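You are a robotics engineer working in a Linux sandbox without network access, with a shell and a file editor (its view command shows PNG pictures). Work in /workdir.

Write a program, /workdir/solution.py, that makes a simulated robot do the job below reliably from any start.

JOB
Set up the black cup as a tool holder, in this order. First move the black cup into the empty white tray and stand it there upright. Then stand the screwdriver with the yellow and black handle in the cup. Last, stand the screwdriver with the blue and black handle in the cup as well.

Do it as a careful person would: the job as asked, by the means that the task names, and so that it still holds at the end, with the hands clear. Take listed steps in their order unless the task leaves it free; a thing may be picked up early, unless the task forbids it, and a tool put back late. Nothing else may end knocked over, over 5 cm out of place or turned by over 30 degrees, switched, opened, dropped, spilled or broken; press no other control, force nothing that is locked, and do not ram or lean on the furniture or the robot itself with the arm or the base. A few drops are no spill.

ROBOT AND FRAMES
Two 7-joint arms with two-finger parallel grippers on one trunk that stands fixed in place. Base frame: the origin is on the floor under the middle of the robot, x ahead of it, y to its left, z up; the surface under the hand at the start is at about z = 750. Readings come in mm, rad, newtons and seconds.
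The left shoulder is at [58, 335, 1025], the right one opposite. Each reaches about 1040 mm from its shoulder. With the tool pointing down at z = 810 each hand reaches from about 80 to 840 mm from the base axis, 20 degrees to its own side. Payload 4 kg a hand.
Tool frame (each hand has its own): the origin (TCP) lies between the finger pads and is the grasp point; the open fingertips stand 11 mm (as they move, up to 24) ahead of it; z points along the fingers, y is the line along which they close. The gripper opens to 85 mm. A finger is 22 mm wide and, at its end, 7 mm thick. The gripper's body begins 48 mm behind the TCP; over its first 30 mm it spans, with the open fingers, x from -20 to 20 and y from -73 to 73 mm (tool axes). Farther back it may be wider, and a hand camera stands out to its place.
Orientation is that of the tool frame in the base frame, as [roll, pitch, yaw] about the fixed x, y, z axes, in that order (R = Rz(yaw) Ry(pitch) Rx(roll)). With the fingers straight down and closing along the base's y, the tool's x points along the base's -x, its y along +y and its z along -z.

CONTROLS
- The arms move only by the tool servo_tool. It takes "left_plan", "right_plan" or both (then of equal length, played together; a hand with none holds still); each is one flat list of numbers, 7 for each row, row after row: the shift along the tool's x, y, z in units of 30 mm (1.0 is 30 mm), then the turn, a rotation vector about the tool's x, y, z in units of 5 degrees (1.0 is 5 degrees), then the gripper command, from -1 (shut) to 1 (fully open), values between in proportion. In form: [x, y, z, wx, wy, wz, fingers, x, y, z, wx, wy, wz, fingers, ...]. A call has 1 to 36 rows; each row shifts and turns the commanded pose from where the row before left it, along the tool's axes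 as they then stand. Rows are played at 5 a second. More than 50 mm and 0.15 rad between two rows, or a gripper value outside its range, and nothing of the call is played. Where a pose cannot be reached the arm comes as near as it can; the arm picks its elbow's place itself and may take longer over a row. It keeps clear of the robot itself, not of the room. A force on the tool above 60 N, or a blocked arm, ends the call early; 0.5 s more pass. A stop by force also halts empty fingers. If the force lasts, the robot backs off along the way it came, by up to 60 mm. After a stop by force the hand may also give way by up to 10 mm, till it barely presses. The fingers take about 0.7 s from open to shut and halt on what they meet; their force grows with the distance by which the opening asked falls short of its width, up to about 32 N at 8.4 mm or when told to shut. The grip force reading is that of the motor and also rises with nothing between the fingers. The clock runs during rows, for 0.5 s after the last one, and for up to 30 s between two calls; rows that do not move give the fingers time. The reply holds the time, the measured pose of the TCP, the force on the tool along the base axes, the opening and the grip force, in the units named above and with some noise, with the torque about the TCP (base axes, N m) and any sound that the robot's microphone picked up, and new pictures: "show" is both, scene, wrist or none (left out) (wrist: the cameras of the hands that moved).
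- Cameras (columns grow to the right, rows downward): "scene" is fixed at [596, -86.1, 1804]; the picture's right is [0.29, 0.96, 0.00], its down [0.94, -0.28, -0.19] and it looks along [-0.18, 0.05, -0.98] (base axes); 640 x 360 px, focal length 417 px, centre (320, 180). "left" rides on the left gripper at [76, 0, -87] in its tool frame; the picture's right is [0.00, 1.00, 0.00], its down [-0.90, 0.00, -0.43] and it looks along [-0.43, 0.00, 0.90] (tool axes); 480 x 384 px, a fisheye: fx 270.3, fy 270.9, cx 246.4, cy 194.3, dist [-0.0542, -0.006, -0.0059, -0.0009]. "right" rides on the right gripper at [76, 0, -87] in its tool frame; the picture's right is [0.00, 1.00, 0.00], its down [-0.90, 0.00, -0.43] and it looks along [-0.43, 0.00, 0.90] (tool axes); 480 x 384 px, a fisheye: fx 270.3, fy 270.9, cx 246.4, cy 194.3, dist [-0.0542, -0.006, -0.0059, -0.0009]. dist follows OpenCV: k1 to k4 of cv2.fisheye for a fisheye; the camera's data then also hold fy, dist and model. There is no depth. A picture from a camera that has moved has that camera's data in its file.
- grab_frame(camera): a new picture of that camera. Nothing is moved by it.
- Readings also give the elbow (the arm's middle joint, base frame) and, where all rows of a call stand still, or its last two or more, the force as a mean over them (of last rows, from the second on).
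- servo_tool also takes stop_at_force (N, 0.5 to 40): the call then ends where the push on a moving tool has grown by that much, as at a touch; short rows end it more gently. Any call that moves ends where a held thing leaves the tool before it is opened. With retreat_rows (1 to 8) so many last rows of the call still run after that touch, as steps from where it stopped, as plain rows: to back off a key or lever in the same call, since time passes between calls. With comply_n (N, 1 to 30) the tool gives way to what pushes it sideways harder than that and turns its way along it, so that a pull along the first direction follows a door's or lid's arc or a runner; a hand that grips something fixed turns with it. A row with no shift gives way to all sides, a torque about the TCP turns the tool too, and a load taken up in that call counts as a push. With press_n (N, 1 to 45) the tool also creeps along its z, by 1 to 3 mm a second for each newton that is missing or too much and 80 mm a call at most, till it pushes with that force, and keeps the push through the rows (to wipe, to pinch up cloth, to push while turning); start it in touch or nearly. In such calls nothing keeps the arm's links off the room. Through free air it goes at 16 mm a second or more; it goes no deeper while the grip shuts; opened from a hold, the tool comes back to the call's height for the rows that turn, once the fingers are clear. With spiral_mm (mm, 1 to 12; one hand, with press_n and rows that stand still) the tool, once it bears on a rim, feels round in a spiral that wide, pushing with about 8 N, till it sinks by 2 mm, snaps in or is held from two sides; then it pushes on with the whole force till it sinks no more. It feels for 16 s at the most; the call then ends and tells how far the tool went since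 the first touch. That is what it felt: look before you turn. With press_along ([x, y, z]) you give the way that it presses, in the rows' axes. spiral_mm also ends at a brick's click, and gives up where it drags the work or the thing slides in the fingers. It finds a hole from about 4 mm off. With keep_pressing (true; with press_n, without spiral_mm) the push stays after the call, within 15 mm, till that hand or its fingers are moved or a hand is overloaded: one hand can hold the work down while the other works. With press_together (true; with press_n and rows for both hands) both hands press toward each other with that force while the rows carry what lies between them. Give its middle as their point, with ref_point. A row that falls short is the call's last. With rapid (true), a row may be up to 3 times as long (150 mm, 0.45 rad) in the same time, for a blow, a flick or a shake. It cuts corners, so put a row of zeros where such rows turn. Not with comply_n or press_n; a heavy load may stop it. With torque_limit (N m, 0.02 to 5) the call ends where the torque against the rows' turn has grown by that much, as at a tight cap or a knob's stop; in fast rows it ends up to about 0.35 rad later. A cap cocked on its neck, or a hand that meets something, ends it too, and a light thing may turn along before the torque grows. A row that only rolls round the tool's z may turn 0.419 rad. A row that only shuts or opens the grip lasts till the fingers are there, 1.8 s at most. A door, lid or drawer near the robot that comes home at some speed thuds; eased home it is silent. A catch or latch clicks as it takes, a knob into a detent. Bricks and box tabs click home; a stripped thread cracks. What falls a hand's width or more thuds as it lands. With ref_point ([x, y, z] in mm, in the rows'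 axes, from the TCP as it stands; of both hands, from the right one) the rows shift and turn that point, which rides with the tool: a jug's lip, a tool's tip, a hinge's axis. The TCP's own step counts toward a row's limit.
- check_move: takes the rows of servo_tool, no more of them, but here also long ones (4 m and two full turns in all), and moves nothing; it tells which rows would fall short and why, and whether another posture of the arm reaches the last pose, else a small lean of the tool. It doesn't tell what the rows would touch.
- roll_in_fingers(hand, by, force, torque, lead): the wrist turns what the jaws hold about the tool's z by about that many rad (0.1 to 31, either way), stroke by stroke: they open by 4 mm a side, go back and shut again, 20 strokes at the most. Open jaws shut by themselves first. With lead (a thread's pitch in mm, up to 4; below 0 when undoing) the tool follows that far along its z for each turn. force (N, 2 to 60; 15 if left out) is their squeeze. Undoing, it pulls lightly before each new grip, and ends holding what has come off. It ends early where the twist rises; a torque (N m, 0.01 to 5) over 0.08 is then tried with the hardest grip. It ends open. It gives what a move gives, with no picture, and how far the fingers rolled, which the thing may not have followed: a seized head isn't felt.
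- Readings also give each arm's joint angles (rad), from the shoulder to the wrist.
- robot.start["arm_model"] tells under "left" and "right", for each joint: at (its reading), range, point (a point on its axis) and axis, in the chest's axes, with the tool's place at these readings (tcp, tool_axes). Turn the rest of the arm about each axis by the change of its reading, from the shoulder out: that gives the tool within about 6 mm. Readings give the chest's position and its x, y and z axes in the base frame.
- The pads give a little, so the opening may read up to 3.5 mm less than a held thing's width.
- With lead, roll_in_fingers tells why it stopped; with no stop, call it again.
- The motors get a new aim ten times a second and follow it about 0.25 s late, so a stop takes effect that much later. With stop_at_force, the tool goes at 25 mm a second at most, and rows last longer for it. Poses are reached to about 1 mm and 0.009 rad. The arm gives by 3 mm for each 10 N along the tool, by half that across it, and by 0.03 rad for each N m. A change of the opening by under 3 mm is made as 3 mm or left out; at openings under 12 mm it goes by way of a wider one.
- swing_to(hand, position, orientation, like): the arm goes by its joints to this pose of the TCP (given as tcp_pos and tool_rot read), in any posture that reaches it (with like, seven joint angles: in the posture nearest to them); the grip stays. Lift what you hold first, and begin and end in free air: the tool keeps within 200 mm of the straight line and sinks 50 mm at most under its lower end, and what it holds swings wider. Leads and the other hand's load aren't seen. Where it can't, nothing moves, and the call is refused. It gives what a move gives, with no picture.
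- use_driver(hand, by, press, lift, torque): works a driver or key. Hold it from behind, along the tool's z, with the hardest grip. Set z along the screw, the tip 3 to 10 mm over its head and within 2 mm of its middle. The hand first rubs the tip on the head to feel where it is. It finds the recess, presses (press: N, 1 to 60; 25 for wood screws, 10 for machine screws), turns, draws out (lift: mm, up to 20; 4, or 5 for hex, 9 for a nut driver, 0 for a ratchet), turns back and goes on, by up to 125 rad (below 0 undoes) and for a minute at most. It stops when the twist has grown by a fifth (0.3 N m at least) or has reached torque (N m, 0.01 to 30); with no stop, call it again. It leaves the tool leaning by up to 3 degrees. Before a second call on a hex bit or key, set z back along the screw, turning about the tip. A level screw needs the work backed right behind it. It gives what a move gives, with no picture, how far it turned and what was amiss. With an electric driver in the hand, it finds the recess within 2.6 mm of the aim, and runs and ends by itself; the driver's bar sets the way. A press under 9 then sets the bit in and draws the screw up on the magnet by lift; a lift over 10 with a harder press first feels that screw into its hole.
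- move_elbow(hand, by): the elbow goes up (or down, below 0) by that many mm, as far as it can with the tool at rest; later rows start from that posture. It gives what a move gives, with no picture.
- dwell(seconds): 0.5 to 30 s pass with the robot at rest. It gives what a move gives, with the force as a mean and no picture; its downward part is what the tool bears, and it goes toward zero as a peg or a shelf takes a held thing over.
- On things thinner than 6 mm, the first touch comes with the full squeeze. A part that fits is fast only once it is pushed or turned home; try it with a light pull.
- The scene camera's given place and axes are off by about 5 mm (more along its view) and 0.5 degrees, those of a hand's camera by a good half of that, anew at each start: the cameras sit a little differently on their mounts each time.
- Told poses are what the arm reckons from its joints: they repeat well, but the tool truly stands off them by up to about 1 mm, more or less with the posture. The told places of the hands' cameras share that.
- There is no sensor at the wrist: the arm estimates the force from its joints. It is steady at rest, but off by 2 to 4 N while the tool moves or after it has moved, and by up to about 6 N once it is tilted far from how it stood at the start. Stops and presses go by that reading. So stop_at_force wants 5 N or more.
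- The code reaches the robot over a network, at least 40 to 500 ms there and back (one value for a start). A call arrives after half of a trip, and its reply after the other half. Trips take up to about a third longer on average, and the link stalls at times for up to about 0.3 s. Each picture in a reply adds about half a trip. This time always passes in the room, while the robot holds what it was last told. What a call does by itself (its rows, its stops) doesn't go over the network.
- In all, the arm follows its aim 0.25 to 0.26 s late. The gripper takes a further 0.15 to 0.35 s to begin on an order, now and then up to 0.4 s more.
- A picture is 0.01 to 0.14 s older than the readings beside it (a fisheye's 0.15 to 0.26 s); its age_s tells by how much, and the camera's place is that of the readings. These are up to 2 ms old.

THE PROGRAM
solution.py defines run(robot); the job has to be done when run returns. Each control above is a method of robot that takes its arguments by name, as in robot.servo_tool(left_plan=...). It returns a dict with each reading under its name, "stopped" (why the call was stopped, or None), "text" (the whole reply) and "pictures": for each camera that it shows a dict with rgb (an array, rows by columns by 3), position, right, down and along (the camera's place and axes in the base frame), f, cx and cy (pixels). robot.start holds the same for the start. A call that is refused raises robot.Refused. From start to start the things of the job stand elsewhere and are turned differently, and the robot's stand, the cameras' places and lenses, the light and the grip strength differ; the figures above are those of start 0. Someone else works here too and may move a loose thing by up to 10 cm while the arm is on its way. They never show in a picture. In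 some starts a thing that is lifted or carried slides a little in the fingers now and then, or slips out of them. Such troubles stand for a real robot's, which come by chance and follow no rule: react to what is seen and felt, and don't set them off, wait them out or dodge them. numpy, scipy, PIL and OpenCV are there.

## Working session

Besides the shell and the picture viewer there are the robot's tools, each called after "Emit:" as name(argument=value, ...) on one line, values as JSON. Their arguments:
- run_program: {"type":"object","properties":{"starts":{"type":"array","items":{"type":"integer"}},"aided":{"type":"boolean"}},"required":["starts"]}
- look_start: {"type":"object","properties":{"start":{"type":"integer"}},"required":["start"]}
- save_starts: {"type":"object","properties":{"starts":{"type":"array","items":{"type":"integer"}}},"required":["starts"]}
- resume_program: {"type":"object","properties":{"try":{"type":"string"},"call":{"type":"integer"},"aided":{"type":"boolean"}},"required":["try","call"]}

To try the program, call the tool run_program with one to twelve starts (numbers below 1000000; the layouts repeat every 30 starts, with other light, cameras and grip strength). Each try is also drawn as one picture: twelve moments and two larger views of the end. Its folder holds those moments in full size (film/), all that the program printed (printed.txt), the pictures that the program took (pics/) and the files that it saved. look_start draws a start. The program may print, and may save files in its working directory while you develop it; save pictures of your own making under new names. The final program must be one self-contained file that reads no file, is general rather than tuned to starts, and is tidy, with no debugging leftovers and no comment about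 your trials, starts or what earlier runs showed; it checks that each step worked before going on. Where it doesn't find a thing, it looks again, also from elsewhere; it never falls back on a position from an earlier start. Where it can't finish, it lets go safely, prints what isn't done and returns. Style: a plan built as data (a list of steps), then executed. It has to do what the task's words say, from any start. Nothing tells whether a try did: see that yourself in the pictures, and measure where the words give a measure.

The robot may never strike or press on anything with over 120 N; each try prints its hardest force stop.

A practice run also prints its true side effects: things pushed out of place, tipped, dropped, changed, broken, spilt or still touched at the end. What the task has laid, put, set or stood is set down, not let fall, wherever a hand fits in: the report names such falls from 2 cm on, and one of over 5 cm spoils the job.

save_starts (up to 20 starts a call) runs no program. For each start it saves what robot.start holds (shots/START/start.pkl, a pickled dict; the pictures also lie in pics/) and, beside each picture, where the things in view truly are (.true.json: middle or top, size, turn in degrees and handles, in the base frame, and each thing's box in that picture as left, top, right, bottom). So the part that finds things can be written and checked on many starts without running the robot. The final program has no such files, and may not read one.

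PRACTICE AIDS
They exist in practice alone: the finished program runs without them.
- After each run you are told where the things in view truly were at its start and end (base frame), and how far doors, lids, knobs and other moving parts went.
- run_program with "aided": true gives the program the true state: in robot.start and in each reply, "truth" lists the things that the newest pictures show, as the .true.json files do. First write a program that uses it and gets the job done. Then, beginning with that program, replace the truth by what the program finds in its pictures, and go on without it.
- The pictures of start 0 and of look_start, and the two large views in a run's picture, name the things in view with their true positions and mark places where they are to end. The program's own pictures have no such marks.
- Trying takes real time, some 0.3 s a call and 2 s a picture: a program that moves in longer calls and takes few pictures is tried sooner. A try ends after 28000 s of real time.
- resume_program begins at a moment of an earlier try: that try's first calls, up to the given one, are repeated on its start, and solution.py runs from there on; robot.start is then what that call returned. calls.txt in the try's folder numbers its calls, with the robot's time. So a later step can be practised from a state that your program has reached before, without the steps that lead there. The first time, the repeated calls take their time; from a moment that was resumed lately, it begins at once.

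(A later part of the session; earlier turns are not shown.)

```bash
cd /workdir && cat src/70_job.py; cat dev/build.sh dev/hook.py dev/off.py
```

```text
# ---------------------------------------------------------------- the job

ATTEMPTS = 8

# Further places to look from when something is not found: (hand, the camera's place, what it looks at).
LOOKOUTS = [(name, (x, side * y, z), (ahead, side * aside, BENCH_Z))
            for x, y, z, ahead, aside in ((420, 130, 1230, 520, 60), (640, 110, 1250, 860, 60), (360, 400, 1200, 480, 430))
            for name, side in HANDS.items()]


class Job:
    """Looks at the bench and moves the cup and the screwdrivers."""

    def __init__(self, robot):
        self.robot = robot
        self.bench = Bench()
        self.readings = dict(robot.start)
        self.arms = {name: Arm(robot, self.readings, name, self.bench) for name in HANDS}
        self.arms["left"].other, self.arms["right"].other = self.arms["right"], self.arms["left"]
        self.tried = []

    # -- looking

    def look(self, *cameras):
        return [View(self.robot.grab_frame(camera=camera)["pictures"][camera],
                     np.vstack([arm.balls(camera) for arm in self.arms.values()])) for camera in cameras]

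    def take_stock(self, views):
        """Note where everything is in the views; tell whether all was found."""
        bench = self.bench
        fixtures = find_fixture(views, TESTER_HALF, BENCH_Z + 35, -1), find_fixture(views, BOARDS_HALF, BENCH_Z + 18, 1)
        if all(middle is not None for middle in fixtures):
            bench.set_fixtures(*fixtures)
        if bench.tester is None:
            return False
        bench.cup = find_cup(views, BENCH_Z)
        bench.tray = find_tray(views if bench.cup is None else [view.without(cup_balls(bench.cup)) for view in views])
        if bench.cup_is_in_tray():
            bench.cup[2] += TRAY_FLOOR
        bench.rods = {}
        for colour in DRIVER_LENGTH:
            sightings = [find_lying(views, colour, bench.is_open)]
            if bench.cup is not None:
                sightings.append(find_standing(views, colour, bench.cup))
            rod, value = max(sightings, key=lambda sighting: sighting[1])
            if value > 0.25:
                bench.rods[colour] = rod
        return bench.cup is not None and bench.tray is not None and len(bench.rods) == len(DRIVER_LENGTH)

    def survey(self):
        """Find all things with the arms drawn back, and from other places if some don't show."""
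        for arm in self.arms.values():
            arm.park()
        views = self.look("scene", *HANDS)
        for name, eye, target in LOOKOUTS:
            if self.take_stock(views):
                return
            arm = self.arms[name]
            q, good = arm.chain.postures(stacked([aimed(eye, target)]), arm.q)
            if good[0]:
                arm.swing(q[0])
                views += self.look(name)
                arm.park()
        self.take_stock(views)

    def see_cup(self, views, within):
        """Note where the cup is now; it must be about where it was."""
        cup = find_cup(views, self.bench.cup[2], self.bench.cup)
        if cup is None or level_distance(cup, self.bench.cup) > within:
            raise Trouble("the cup is not where it was")
        shift, self.bench.cup = cup - self.bench.cup, cup
        return shift

    def see_screwdriver(self, arm, colour, within):
        """Note where the lying screwdriver is now, from the hand's camera; it must be about where it was."""
        before = self.bench.rods[colour]
        rod, _ = find_lying(self.look(arm.name), colour, lambda points: level_distance(points, before.butt) < 220)
        if rod is not None:
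            self.bench.rods[colour] = rod
        if rod is None or max(level_distance(rod.butt + 50 * rod.axis, before.butt + 50 * before.axis),
                              100 * np.linalg.norm(rod.axis - before.axis)) > within:
            raise Trouble(f"the {colour} screwdriver is not where it was")
        return rod

    # -- the cup

    def pick_cup(self):
        bench = self.bench
        if bench.cup is None or bench.tray is None:
            raise Trouble("the cup or the tray is not to be seen")
        _, arm, q, _, kind = choose_cup_grasp(self.arms.values(), bench.cup, self.tried)
        self.tried.append(kind)
        arm.grip(CUP_GAP)
        arm.swing(q)
        self.see_cup(self.look(arm.name), 45)
        arm.glide(backed_off(rim_grasp(bench.cup, *kind), 45))
        self.see_cup(self.look(arm.name), 12)
        if arm.feel(rim_grasp(bench.cup, *kind)):
            raise Trouble("the fingers met something on the way to the cup's wall")
        self.see_cup(self.look(arm.name), 12)
        arm.grip(0.0)
        if not 1.5 < arm.gap < 10:
            raise Trouble("the fingers did not close on the cup's wall")
        pose, balls = arm.pose, cup_balls(bench.cup)
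        arm.load = Load("cup", np.column_stack([(balls[:, :3] - pose.p) @ pose.R, balls[:, 3]]),
                        shifted(pose, BENCH_Z * UP - bench.cup))
        return arm, pose.R.T @ (bench.cup - pose.p)

    def move_cup(self):
        """Take the cup by its wall, carry it over the tray and set it down there."""
        bench = self.bench
        arm, held = self.pick_cup()

        def foot():
            return arm.pose.p + arm.pose.R @ held

        for _ in range(4):
            path = cup_carry(arm, arm.q, arm.pose, foot())
            if path is None:
                raise Trouble("the tray is out of the hand's reach")
            arm.glide(path[0], step=12.0)
            arm.glide(*path[1:], step=20.0)
            self.see_tray(arm)
            if level_distance(foot(), bench.tray.centre) > 25:
                continue
            down = shifted(arm.pose, bench.tray.centre + TRAY_FLOOR * UP - foot())
            arm.glide(shifted(down, (CARRY_HEIGHT - TRAY_FLOOR) * UP))
            touched = arm.feel(shifted(down, -12 * UP), step=3.0, force=6.0)
            self.see_tray(arm)
            bench.cup = np.r_[foot()[:2], BENCH_Z + TRAY_FLOOR]
            if touched and bench.cup_is_in_tray():
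                return self.let_go(arm, CUP_GAP)
        raise Trouble("the cup did not come to stand in the tray")

    def see_tray(self, arm):
        """Note where the tray is now, looking past the cup in the hand."""
        views = [view.without(carried_balls(arm.pose, arm.load.balls)) for view in self.look("scene", *HANDS)]
        tray = find_tray(views, self.bench.tray.centre)
        if tray is None:
            raise Trouble("the tray is not to be seen")
        self.bench.tray = tray

    # -- the screwdrivers

    def pick_screwdriver(self, colour):
        bench = self.bench
        if colour not in bench.rods:
            raise Trouble(f"the {colour} screwdriver is not to be seen")
        _, arm, q, _, kind = choose_handle_grasp(self.arms.values(), bench.rods[colour], colour, self.tried)
        self.tried.append(kind)
        arm.grip(ROD_GAP)
        arm.swing(q)
        rod = self.see_screwdriver(arm, colour, 30)
        arm.glide(shifted(handle_grasp(rod, *kind), 45 * UP))
        rod = self.see_screwdriver(arm, colour, 10)
        if arm.feel(handle_grasp(rod, *kind)):
            raise Trouble(f"the fingers met something on the way to the {colour} handle")
        arm.grip(0.0)
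        if not 24 < arm.gap < 39:
            raise Trouble(f"the fingers did not close on the {colour} handle")
        held = in_tool(arm.pose, rod)
        held = Rod(held.butt * [1, 0, 1], unit(held.axis * [1, 0, 1]))
        arm.load = Load(colour, rod_balls(held, colour), handle_grasp(single(lying_rods(np.zeros((1, 3)))), *kind))
        self.see_held(arm, held)
        arm.glide(shifted(arm.pose, 110 * UP), step=15.0)
        return arm, held

    def see_held(self, arm, held):
        find_held(self.look(arm.name)[0], arm.pose, arm.load.name, held)
        return held

    def stand_screwdriver(self, colour):
        """Take the screwdriver by its handle and lower it, tip first, on to the cup's floor."""
        bench = self.bench
        arm, held = self.pick_screwdriver(colour)
        for _ in range(4):
            held = self.see_held(arm, held)
            ways = standings(arm, colour, held)
            if not ways:
                raise Trouble(f"the {colour} screwdriver needs another grasp")
            arm.swing(ways[0].q)
            held = self.see_held(arm, held)
            if np.linalg.norm(self.see_cup(self.look("scene", *HANDS), 150)) > 25:
                continue
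            pose = standing_pose(bench.cup, colour, held, *ways[0].kind)
            arm.glide(shifted(pose, OVER_RIM * UP))
            if not arm.feel(shifted(pose, 60 * UP)) and np.linalg.norm(self.see_cup(self.look("scene", *HANDS), 150)) < 12:
                if arm.feel(shifted(pose, -25 * UP), step=3.0, force=6.0) and arm.pose.p[2] < pose.p[2] + 20:
                    self.see_held(arm, held)
                    return self.let_go(arm, LET_GO_GAP)
            arm.glide(shifted(pose, OVER_RIM * UP), step=12.0)
        raise Trouble(f"the {colour} screwdriver did not reach the cup's floor")

    # -- letting go

    def let_go(self, arm, gap):
        arm.load = None
        arm.grip(gap)
        arm.glide(backed_off(arm.pose, 110), step=15.0)

    def clear_hands(self):
        """Set down what a hand still holds, and draw the hands back from the bench."""
        for arm in self.arms.values():
            if arm.load and arm.holds():
                arm.glide(shifted(arm.pose, 60 * UP), step=12.0)
                places = resting_places(arm)
                if not places:
                    raise Trouble("there is no free place on the bench")
                arm.swing(places[0].q)
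                arm.feel(shifted(places[0].pose, -15 * UP), step=3.0, force=6.0)
            if arm.asked_gap == 0.0 or arm.pose.p[2] < 1000:
                self.let_go(arm, max(arm.asked_gap, CUP_GAP, arm.gap + 15))


Step = namedtuple("Step", "task is_done do")

PLAN = [
    Step("stand the black cup in the white tray",
         lambda bench: bench.cup_is_in_tray(), lambda job: job.move_cup()),
    Step("stand the yellow and black screwdriver in the cup",
         lambda bench: bench.stands_in_cup("yellow"), lambda job: job.stand_screwdriver("yellow")),
    Step("stand the blue and black screwdriver in the cup",
         lambda bench: bench.stands_in_cup("blue"), lambda job: job.stand_screwdriver("blue")),
]


def run(robot):
    job = Job(robot)
    attempts = dict.fromkeys(PLAN, 0)
    to_do = PLAN
    while True:
        try:
            job.clear_hands()
            job.survey()
            to_do = [step for step in PLAN if not step.is_done(job.bench)]
            if not to_do or attempts[to_do[0]] >= ATTEMPTS:
                break
            attempts[to_do[0]] += 1
            print(f"Next: {to_do[0].task}.")
            to_do[0].do(job)
        except (Trouble, robot.Refused) as trouble:
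            print(f"Trouble: {trouble}.")
            attempts[to_do[0]] += 1
            if attempts[to_do[0]] > ATTEMPTS + 3:
                break
    print("Not done: " + "; ".join(step.task for step in to_do) + "." if to_do else "The job is done.")
#!/bin/sh
cd /workdir; if [ "$1" = final ]; then cat src/[0-9]*.py > solution.py; else cat src/[0-9]*.py dev/hook.py > solution.py; fi; python3 -c "import solution" && wc -l solution.py


# ======== development hooks (not part of the final program)
import pickle, traceback, time as _time
np.set_printoptions(precision=1, suppress=True, linewidth=220)
_N={'yellow':'cross screwdriver','blue':'flat screwdriver'}
class _D: T={}; log=[]; out=[]; job=None; last={}
def _p(*a): _D.out.append('%6.1f '%(_D.job.readings['time_s'] if _D.job else 0)+' '.join(str(x) for x in a))
def _trod(col):
    t=_D.T.get(_N[col])
    if not t: return None
    a=unit(np.array(t['centre'])-t['handles'][0]); y=np.radians(t['yaw']); ti=np.radians(t['tilt'])
    b=np.array([np.cos(y)*np.cos(ti),np.sin(y)*np.cos(ti),np.sin(ti)])
    c=[b*[s,s,u] for s in(1,-1) for u in(1,-1)]; b=max(c,key=lambda v:v@a); a=b if b@a>0.998 else a
    return Rod(np.array(t['centre'])-a*DRIVER_LENGTH[col]/2,a)
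def _truth(r):
    for t in r.get('truth') or []:
        _D.T[t['name']]=t
        if t['name'] in('cup','parts tray',*_N.values()):
            o=_D.last.get(t['name']); c=np.array(t['centre'])
            held=[a.load.name for a in _D.job.arms.values() if a.load] if _D.job else []
            if (o is None or np.linalg.norm(o-c)>4) and t['name'] not in [_N.get(h,h) for h in held]: _p('   TRUTH',t['name'],t['centre'],'yaw',t['yaw'],'tilt',t['tilt']); _D.last[t['name']]=c
class _R:
    def __init__(s,r): s.r=r; s.start=r.start; s.Refused=r.Refused; s.n=0
    def __getattr__(s,k):
        def f(**kw):
            s.n+=1
            try: r=getattr(s.r,k)(**kw)
            except s.Refused as e: _p('REFUSED',k,e); raise
            _truth(r)
            if k=='grab_frame':
                j=_D.job; c=kw['camera']
                _D.log.append(dict(tag=traceback.extract_stack()[-4].name if traceback.extract_stack()[-3].name in('look',) else traceback.extract_stack()[-3].name,cam=c,pic=r['pictures'][c],truth=list(_D.T.values()),rd={a:b for a,b in j.readings.items() if a not in('pictures','truth')},
                    blockers=np.vstack([a.balls(c) for a in j.arms.values()]),load={a.name:a.load and (a.load.name,a.load.balls) for a in j.arms.values()},tester=j.bench.tester,call=s.n))
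            elif k!='check_move':
                h=kw.get('hand') or ('left' if 'left_plan' in kw else 'right')
                ex=[l for l in r['text'].split('\n') if l.split(':')[0] not in s.start and 'mean force' not in l and 'joints allow' not in l and l.strip()]
                if r['stopped'] or ex or 'stop_at_force' in kw: _p('  #%d'%s.n,k,h,np.array(r[h+'_tcp_pos']),'gap',r[h+'_finger_gap'],'F',r[h+'_wrist_force'],(r['stopped'] or '')[:70],[e[:90] for e in ex if 'topped' not in e[:12]] or '')
            return r
        return f
def _wrap(name,show):
    f=globals()[name]
    def g(*a,**k):
        t=_time.time(); r=f(*a,**k)
        try: m=show(r,*a,**k)
        except Exception as e: m='hook error %r'%e
        _p('  ',name,m,'[pic %d, %.1fs]'%(len(_D.log)-1,_time.time()-t)); return r
    globals()[name]=g
def _ec(r,n): return 'None' if r is None else '%s err %s'%(r,(r[:2]-_D.T[n]['centre'][:2]) if n in _D.T else '')
def _er(r,col):
    if r[0] is None: return col+' None'
    t=_trod(col); return '%s %s v%.2f'%(col,r[0].butt,r[1])+(' err %s %.0f°'%(r[0].butt-t.butt,np.degrees(np.arccos(min(1,r[0].axis@t.axis)))) if t else '')
def _eh(r,v,pose,col,held):
    d=lambda h:'(%.0f %.0f %.0f %.0f°)'%(*h.butt,np.degrees(np.arctan2(h.axis[2],h.axis[0])))
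    t=_trod(col); return 'assumed %s seen %s v%.2f true %s'%(d(held),d(r[0]),r[1],d(in_tool(pose,t)) if t else '')
_wrap('find_cup',lambda r,*a:_ec(r,'cup')); _wrap('find_tray',lambda r,*a:_ec(r and r.centre,'parts tray')+(' cup %s tilt %s'%(_D.T['cup']['centre'],_D.T['cup']['tilt']) if len(a)>1 and 'cup' in _D.T else ''))
_wrap('find_lying',lambda r,v,col,*a:_er(r,col)); _wrap('find_standing',lambda r,v,col,*a:_er(r,col)); _wrap('find_held',_eh)
_wrap('choose_cup_grasp',lambda r,*a:'%s %s c%.1f'%(r.arm.name,np.degrees(r.kind[:2]),r.cost))
_wrap('choose_handle_grasp',lambda r,*a:'%s b%.0f w%d s%.0f c%.1f'%(r.arm.name,np.degrees(r.kind[0]),*r.kind[1:],r.cost))
_sp=standing_pose
def _lg(self,arm,gap,f=Job.let_go): _p('   let_go',arm.name,arm.pose.p,arm.load and arm.load.name); return f(self,arm,gap)
Job.let_go=_lg
_ji=Job.__init__
def _init(s,r): _ji(s,r); _D.job=s
Job.__init__=_init
_run=run; _print=print
def print(*a): _p(*a); _print('%.0f'%_D.job.readings['time_s'],*a) if not a[0].startswith('Next') else None
def run(robot):
    _D.T={}; _D.log=[]; _D.out=[]; _D.job=None; _D.last={}
    try: _truth(robot.start); _run(_R(robot))
    except Exception: _D.out.append(traceback.format_exc()); _print(traceback.format_exc()[-600:])
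    finally:
        open('log.txt','w').write('\n'.join(_D.out)+'\n')
        for e in _D.log: e['pic']=dict(e['pic'],rgb=cv2.imencode('.png',e['pic']['rgb'])[1])
        pickle.dump(_D.log,open('log.pkl','wb'))
import pickle,json,sys,time,glob
exec(''.join(open(f).read() for f in sorted(glob.glob('/workdir/src/[1-6]*.py'))))
np.set_printoptions(precision=1,suppress=True,linewidth=200)
class Fake: pass
def truth(n):
    T={}
    for c in ('left','right','scene'):
        for t in json.load(open(f'/workdir/shots/{n}/pics/000_{c}.true.json'))['things']: T[t['name']]=t
    return T
NAMES={'yellow':'cross screwdriver','blue':'flat screwdriver'}
def true_rod(t,col):
    a=unit(np.array(t['centre'])-t['handles'][0])
    if t['centre'][2]>770: return Rod(np.array(t['centre'])-a*DRIVER_LENGTH[col]/2,a)
    y=np.radians(t['yaw']); return single(lying_rods(np.r_[(np.array(t['centre'])-heading(y)*(DRIVER_LENGTH[col]/2-52))[:2],y][None]))
def setup(n):
    r=Fake(); r.start=pickle.load(open(f'/workdir/shots/{n}/start.pkl','rb')); b=Bench(); rd=dict(r.start); T=truth(n)
    arms=[Arm(r,rd,k,b) for k in HANDS]; arms[0].other,arms[1].other=arms[1],arms[0]
    for a in arms: rd[a.name+'_joint angles']=a.rest
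    b.cup=np.array(T['cup']['centre'])-[0,0,62.5]; t=T['parts tray']; b.tray=Tray(np.r_[t['centre'][:2],750.],np.radians(t['yaw']+90))
    for col,k in NAMES.items(): b.rods[col]=true_rod(T[k],col)
    b.set_fixtures(*pickle.load(open('/workdir/dev/F.pkl','rb'))[n]); return b,arms,T
def blockers(rd,start,cam):
    C=[];Rr=[]
    for k in HANDS:
        ch=Chain(start['arm_model'][k],np.array(start['chest position']))
        hb=hand_balls(rd[k+'_finger_gap'])
        if k==cam:
            pose=Pose(np.array(rd[k+'_tcp_pos']),Rotation.from_euler('xyz',rd[k+'_tool_rot']).as_matrix()); hb=hb[(hb[:,2]>-80)]
            C.append(to_base(pose,hb[:,:3])); Rr.append(hb[:,3])
        else:
            c,r=ch.balls(np.array([rd[k+'_joint angles']]),hb); C.append(c[0]); Rr.append(r)
    return np.column_stack([np.vstack(C),np.concatenate(Rr)])
def start_views(n):
    s=pickle.load(open(f'/workdir/shots/{n}/start.pkl','rb'))
    return [View(s['pictures'][c],blockers(s,s,c)) for c in ('scene','left','right')]
sys.path.insert(0,'/workdir/dev'); from mont import mont
def canvas(v,g=0.7):
    im=(255*(v.picture['rgb'][:,:,::-1]/255.)**g).astype(np.uint8).copy(); m=np.isnan(v.maps['bright']); im[m]=(im[m]*[.8,.8,1.3]).clip(0,255); return im
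def dots(im,v,P,c=(0,0,255),r=1):
    for a,b in zip(*v.project(np.asarray(P,float).reshape(-1,3))):
        if abs(a)<2000 and abs(b)<2000: cv2.circle(im,(int(round(a)),int(round(b))),r,c,-1)
def rim(c): return np.r_[c[:2],c[2] if len(c)>2 else 750]+64.5*heading(np.arange(36)*np.pi/18)+125*UP
def loadlog(run):
    L=pickle.load(open(f'/workdir/runs/{run}/log.pkl','rb'))
    for e in L:
        if e['pic']['rgb'].ndim<3: e['pic']['rgb']=cv2.imdecode(e['pic']['rgb'],1)
        e['T']={t['name']:t for t in e['truth']}
    return L
def view(e): return View(e['pic'],e['blockers'])
def label(im,t): cv2.putText(im,t,(5,15),0,.5,(0,0,255),1); return im
def foot(e): return np.array(e['T']['cup']['centre'])-[0,0,62.5]
```

```bash
cd /workdir && ls runs runs/008_start1 && cut -c1-220 runs/008_start1/log.txt | head -120
```

```text
runs:
003_start1
004_start0
005_start15
006_start0
007_start0
007_start1
008_start0
008_start1

runs/008_start1:
calls.txt
film
film.png
log.pkl
log.txt
pics
printed.txt
solution.py
   0.0    TRUTH cup [991.0, -98.0, 813.0] yaw 165.0 tilt 0
   0.0    TRUTH parts tray [489.0, 140.0, 765.0] yaw -10.0 tilt 0
   0.0    TRUTH cross screwdriver [622.0, 240.0, 765.0] yaw -90.0 tilt 0
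   0.0    TRUTH flat screwdriver [482.0, -211.0, 765.0] yaw 60.0 tilt 0
  29.5    find_cup [991.7 -97.6 750. ] err [0.7 0.4] [pic 2, 0.3s]
  29.5    find_tray [484.4 145.8 750. ] err [-4.6  5.8] [pic 2, 0.7s]
  29.5    find_lying yellow [620.6 350.6 766.8] v0.70 err [-1.4  8.6  1.8] 2° [pic 2, 2.0s]
  29.5    find_standing yellow None [pic 2, 0.1s]
  29.5    find_lying blue [ 426.9 -302.8  766.8] v0.89 err [-1.6  0.8  1.8] 2° [pic 2, 2.5s]
  29.5    find_standing blue None [pic 2, 0.1s]
  29.5 Next: stand the black cup in the white tray.
  29.5    choose_cup_grasp right [270.  48.] c2.1 [pic 2, 2.0s]
  29.5   #8 servo_tool right [ 303.2 -419.2 1164.6] gap 43.9 F [-0.7, 0.8, -0.7]  ['left_mean force: [0.92, -0.37, 0.51]', 'right_mean force: [-0.68, 0.71, -0.77]']
  47.8    find_cup [990.5 -98.3 750. ] err [-0.5 -0.3] [pic 3, 0.0s]
  49.4    find_cup [ 988.6 -100.4  750. ] err [-2.4 -2.4] [pic 4, 0.0s]
  49.4   #14 servo_tool right [ 980.  -162.8  878.2] gap 43.9 F [-0.3, -0.2, -0.7]  
  52.5    find_cup [988.8 -99.5 750. ] err [-2.2 -1.5] [pic 5, 0.0s]
  52.5    TRUTH cup [986.0, -101.0, 813.0] yaw 170.0 tilt 0
  52.5   #16 servo_tool right [ 979.8 -162.6  878.8] gap 5.6 F [-0.2, 0.3, -0.4]  ['left_mean force: [0.5, -0.45, -0.09]', 'right_mean force: [-0.25, 0.08, -0.48]']
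  63.2    find_tray [481.4 147.1 750. ] err [-7.6  7.1] cup [486.0, 146.0, 872.0] tilt 0 [pic 8, 0.2s]
  65.8   #23 servo_tool right [520.1  96.5 882.5] gap 5.6 F [-1.2, 0.9, -0.4] stopped in row 21 (right hand): the force on the tool changed by as mu 
  70.8    find_tray [474.1 148.6 750. ] err [-14.9   8.6] cup [481.0, 145.0, 817.0] tilt 0 [pic 11, 0.3s]
  70.8    let_go right [520.1  96.5 882.5] cup
  70.8    TRUTH cup [481.0, 144.0, 817.0] yaw -145.0 tilt 0
  70.8   #27 servo_tool right [519.4  95.6 882.7] gap 43.9 F [-1.1, 1.2, -0.5]  ['left_mean force: [0.92, -0.54, -0.85]', 'right_mean force: [-1.07, 1.22, -0.48]']
  76.9    let_go right [487.5  64.2 982. ] None
  76.9   #29 servo_tool right [487.7  64.  982.3] gap 58.7 F [0.3, 1.6, -1.1]  ['left_mean force: [0.94, -0.57, -0.84]', 'right_mean force: [0.31, 1.45, -1.1]']
  89.7    find_cup [478.6 147.2 750. ] err [-2.4  3.2] [pic 14, 0.4s]
  89.7    find_tray [480.6 138.5 750. ] err [-8.4 -1.5] [pic 14, 0.7s]
  89.7    find_lying yellow [620.4 350.6 766.8] v0.69 err [-1.6  8.6  1.8] 2° [pic 14, 2.2s]
  89.7    find_standing yellow None [pic 14, 0.1s]
  89.7    find_lying blue [ 426.7 -303.3  766.8] v0.89 err [-1.8  0.4  1.8] 2° [pic 14, 1.5s]
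  89.7    find_standing blue None [pic 14, 0.2s]
  89.7 Next: stand the yellow and black screwdriver in the cup.
  89.7    choose_handle_grasp left b20 w1 s42 c1.9 [pic 14, 1.9s]
  89.7   #37 servo_tool left [ 303.1  419.2 1164.6] gap 56.4 F [0.0, -0.2, 0.7]  ['left_mean force: [0.16, -0.27, 0.72]', 'right_mean force: [0.09, -0.1, -0.62]']
 112.7    find_lying yellow [624.4 342.4 766.8] v0.77 err [2.4 0.4 1.8] 2° [pic 15, 0.1s]
 114.5    find_lying yellow [624.1 342.5 766.8] v0.77 err [2.1 0.5 1.8] 2° [pic 16, 0.2s]
 114.5   #43 servo_tool left [623.  304.7 777.9] gap 56.4 F [1.8, 0.3, 0.3]  
 118.0   #44 servo_tool left [622.8 304.7 778.2] gap 33.3 F [2.3, 0.1, 0.0]  ['left_mean force: [1.97, 0.18, 0.18]', 'right_mean force: [-1.38, -0.18, -0.68]']
 119.8    find_held assumed (-39 -0 -2 22°) seen (-40 0 -0 21°) v0.90 true (-40 1 1 19°) [pic 17, 0.1s]
 122.7    find_held assumed (-39 -0 -2 22°) seen (-41 0 1 20°) v0.89 true (-39 1 0 19°) [pic 18, 0.0s]
 129.9    find_held assumed (-39 -0 -2 22°) seen (-39 0 1 19°) v0.82 true (-39 1 -1 20°) [pic 19, 0.0s]
 129.9    find_cup [482.1 143.9 754. ] err [ 1.1 -0.1] [pic 22, 0.2s]
 133.0   #55 servo_tool left [508.7 170.4 980. ] gap 33.3 F [-3.1, -0.6, -1.9]  
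 137.7    find_cup [476.6 137.5 754. ] err [-4.4 -6.5] [pic 25, 0.3s]
 137.7   #59 servo_tool left [508.7 170.2 924.6] gap 33.3 F [-2.4, -2.4, -0.3] stopped in row 21 (left hand): the force on the tool changed by as muc 
 144.5    find_held assumed (-39 -0 -2 22°) seen (-39 0 0 17°) v0.84 true (-39 0 -1 20°) [pic 26, 0.1s]
 144.5    let_go left [508.7 170.2 924.6] yellow
 144.5    TRUTH cross screwdriver [508.0, 169.0, 857.0] yaw -135.0 tilt 69
 144.5   #61 servo_tool left [508.7 170.1 924.6] gap 50.5 F [-2.3, -2.5, -0.8]  ['left_mean force: [-2.26, -2.39, -0.78]', 'right_mean force: [-1.3, 0.21, -1.04]']
 159.2    find_cup [485.9 152.3 750. ] err [5.9 8.3] [pic 29, 0.3s]
 159.2    find_tray [481.2 136.3 750. ] err [-7.8 -3.7] [pic 29, 0.7s]
 159.2    find_lying yellow [478.7 203.7 766.8] v0.21 err [ -55.1    8.8 -185.4] 96° [pic 29, 2.6s]
 159.2    find_standing yellow [530.8 196.4 952.3] v0.57 err [-3.1  1.6  0. ] 4° [pic 29, 0.1s]
 159.2    find_lying blue [ 426.4 -302.2  766.8] v0.90 err [-2.1  1.5  1.8] 2° [pic 29, 1.2s]
 159.2    find_standing blue [500.6 220.3 964.7] v0.33 err [ 72.1 524.  199.7] 104° [pic 29, 0.3s]
 159.2 Next: stand the blue and black screwdriver in the cup.
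 159.2    choose_handle_grasp right b45 w1 s42 c2.3 [pic 29, 1.6s]
 159.2   #68 servo_tool right [ 302.9 -419.2 1164.5] gap 56.1 F [-1.1, -0.6, -0.9]  ['left_mean force: [0.6, 0.25, -0.75]', 'right_mean force: [-1.11, -0.45, -0.88]']
 177.9    find_lying blue [ 426.9 -308.5  766.8] v0.83 err [-1.6 -4.8  1.8] 2° [pic 30, 0.2s]
 179.8    find_lying blue [ 427.2 -307.4  766.8] v0.83 err [-1.3 -3.8  1.8] 2° [pic 31, 0.1s]
 179.8   #74 servo_tool right [ 442.5 -282.5  777.7] gap 56.1 F [0.4, 0.2, 0.5]  
 182.9   #75 servo_tool right [ 442.7 -282.8  777.9] gap 34.0 F [-0.1, 0.4, 0.4]  ['left_mean force: [1.12, -1.46, -0.32]', 'right_mean force: [-0.01, 0.48, 0.66]']
 184.9    find_held assumed (-28 -0 -13 47°) seen (-26 0 -17 47°) v1.00 true (-28 1 -7 44°) [pic 32, 0.1s]
 187.8    find_held assumed (-28 -0 -13 47°) seen (-26 0 -17 47°) v0.96 true (-28 1 -8 44°) [pic 33, 0.0s]
 187.8 REFUSED swing_to it found no way there; nothing moved
 187.8 Trouble: it found no way there; nothing moved.
 208.9   #84 servo_tool right [ 536.2 -322.7  777.6] gap 34.0 F [-0.9, 1.8, -0.1] stopped in row 28 (right hand): the force on the tool changed by as mu 
 215.2    let_go right [ 536.2 -322.7  777.6] blue
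 215.2    TRUTH flat screwdriver [534.0, -241.0, 765.0] yaw 92.0 tilt 0
 215.2   #85 servo_tool right [ 536.1 -322.6  777.9] gap 48.8 F [-1.2, 1.8, 0.1]  ['left_mean force: [0.03, -1.77, 0.64]', 'right_mean force: [-1.11, 1.7, 0.16]']
 234.4    find_cup [485.4 154.  750. ] err [ 5.4 10. ] [pic 36, 0.3s]
 234.4    find_tray [481.  144.8 750. ] err [-8.   4.8] [pic 36, 0.6s]
 234.4    find_lying yellow [446.5 305.2 766.8] v0.22 err [ -87.4  110.4 -185.4] 78° [pic 36, 2.0s]
 234.4    find_standing yellow [534.3 194.2 951.6] v0.56 err [ 0.4 -0.6 -0.7] 4° [pic 36, 0.2s]
 234.4    find_lying blue [ 537.8 -347.7  766.8] v0.82 err [0.  0.3 1.8] 2° [pic 36, 1.8s]
 234.4    find_standing blue [499.7 220.9 964.4] v0.33 err [-38.1 568.8 199.4] 103° [pic 36, 0.3s]
 234.4 Next: stand the blue and black screwdriver in the cup.
 234.4    choose_handle_grasp right b38 w1 s42 c2.0 [pic 36, 2.1s]
 234.4   #93 servo_tool right [ 303.1 -419.3 1164.4] gap 56.8 F [0.3, 1.1, -0.9]  ['left_mean force: [-0.15, -0.56, 0.68]', 'right_mean force: [0.23, 1.19, -0.8]']
 258.8    find_lying blue [ 537.3 -352.9  766.8] v0.83 err [-0.4 -5.   1.8] 2° [pic 37, 0.2s]
 260.6    find_lying blue [ 537.9 -352.5  766.8] v0.82 err [ 0.2 -4.5  1.8] 2° [pic 38, 0.2s]
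 260.6   #99 servo_tool right [ 537.8 -319.5  777.8] gap 56.8 F [0.1, 0.7, 0.0]  
 263.9   #100 servo_tool right [ 537.6 -319.7  778.2] gap 33.7 F [-0.3, 0.7, 0.3]  ['left_mean force: [1.71, -2.35, 0.1]', 'right_mean force: [-0.1, 0.63, 0.15]']
 265.9    find_held assumed (-33 -0 -11 40°) seen (-31 0 -15 39°) v0.87 true (-31 2 -5 37°) [pic 39, 0.0s]
 268.8    find_held assumed (-33 -0 -11 40°) seen (-33 0 -10 33°) v0.90 true (-30 2 -6 37°) [pic 40, 0.0s]
 283.1    find_held assumed (-33 -0 -11 40°) seen (-32 0 -5 34°) v0.73 true (-27 -1 -10 40°) [pic 41, 0.0s]
 283.1    find_cup [479.2 147.6 754. ] err [-0.8  3.6] [pic 44, 0.2s]
 286.1   #112 servo_tool right [433.7 153.9 994.7] gap 33.7 F [1.1, 2.3, -0.9]  
 290.8    find_cup [478.8 146.3 754. ] err [-1.2  2.3] [pic 47, 0.1s]
 290.8   #116 servo_tool right [434.1 153.2 942.1] gap 33.7 F [0.5, 2.0, 1.2] stopped in row 21 (right hand): the force on the tool changed by as mu 
 297.1    find_held assumed (-33 -0 -11 40°) seen (-31 0 -9 31°) v0.91 true (-27 -2 -10 40°) [pic 48, 0.0s]
 297.1    let_go right [434.1 153.2 942.1] blue
 297.1    TRUTH flat screwdriver [445.0, 161.0, 861.0] yaw -16.0 tilt 68
 297.1   #118 servo_tool right [434.2 153.2 942.1] gap 50.5 F [0.6, 1.8, 0.6]  ['left_mean force: [1.2, -0.56, 0.96]', 'right_mean force: [0.49, 2.03, 0.59]']
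 307.6    find_cup [483.7 154.3 750. ] err [ 3.7 10.3] [pic 51, 0.3s]
 307.6    find_tray [481.2 139.3 750. ] err [-7.8 -0.7] [pic 51, 0.6s]
 307.6    find_lying yellow [458.  305.4 766.8] v0.24 err [ -75.4  109.1 -185.4] 77° [pic 51, 2.2s]
 307.6    find_standing yellow [530.9 197.6 951.8] v0.58 err [-2.5  1.3 -0.5] 4° [pic 51, 0.4s]
 307.6    find_lying blue [863.4 139.2 766.8] v0.73 err [ 456.9  -32.9 -193.4] 101° [pic 51, 1.6s]
 307.6    find_standing blue [412.6 178.4 960.3] v0.75 err [6.1 6.4 0.1] 4° [pic 51, 0.2s]
 307.6 The job is done.
```

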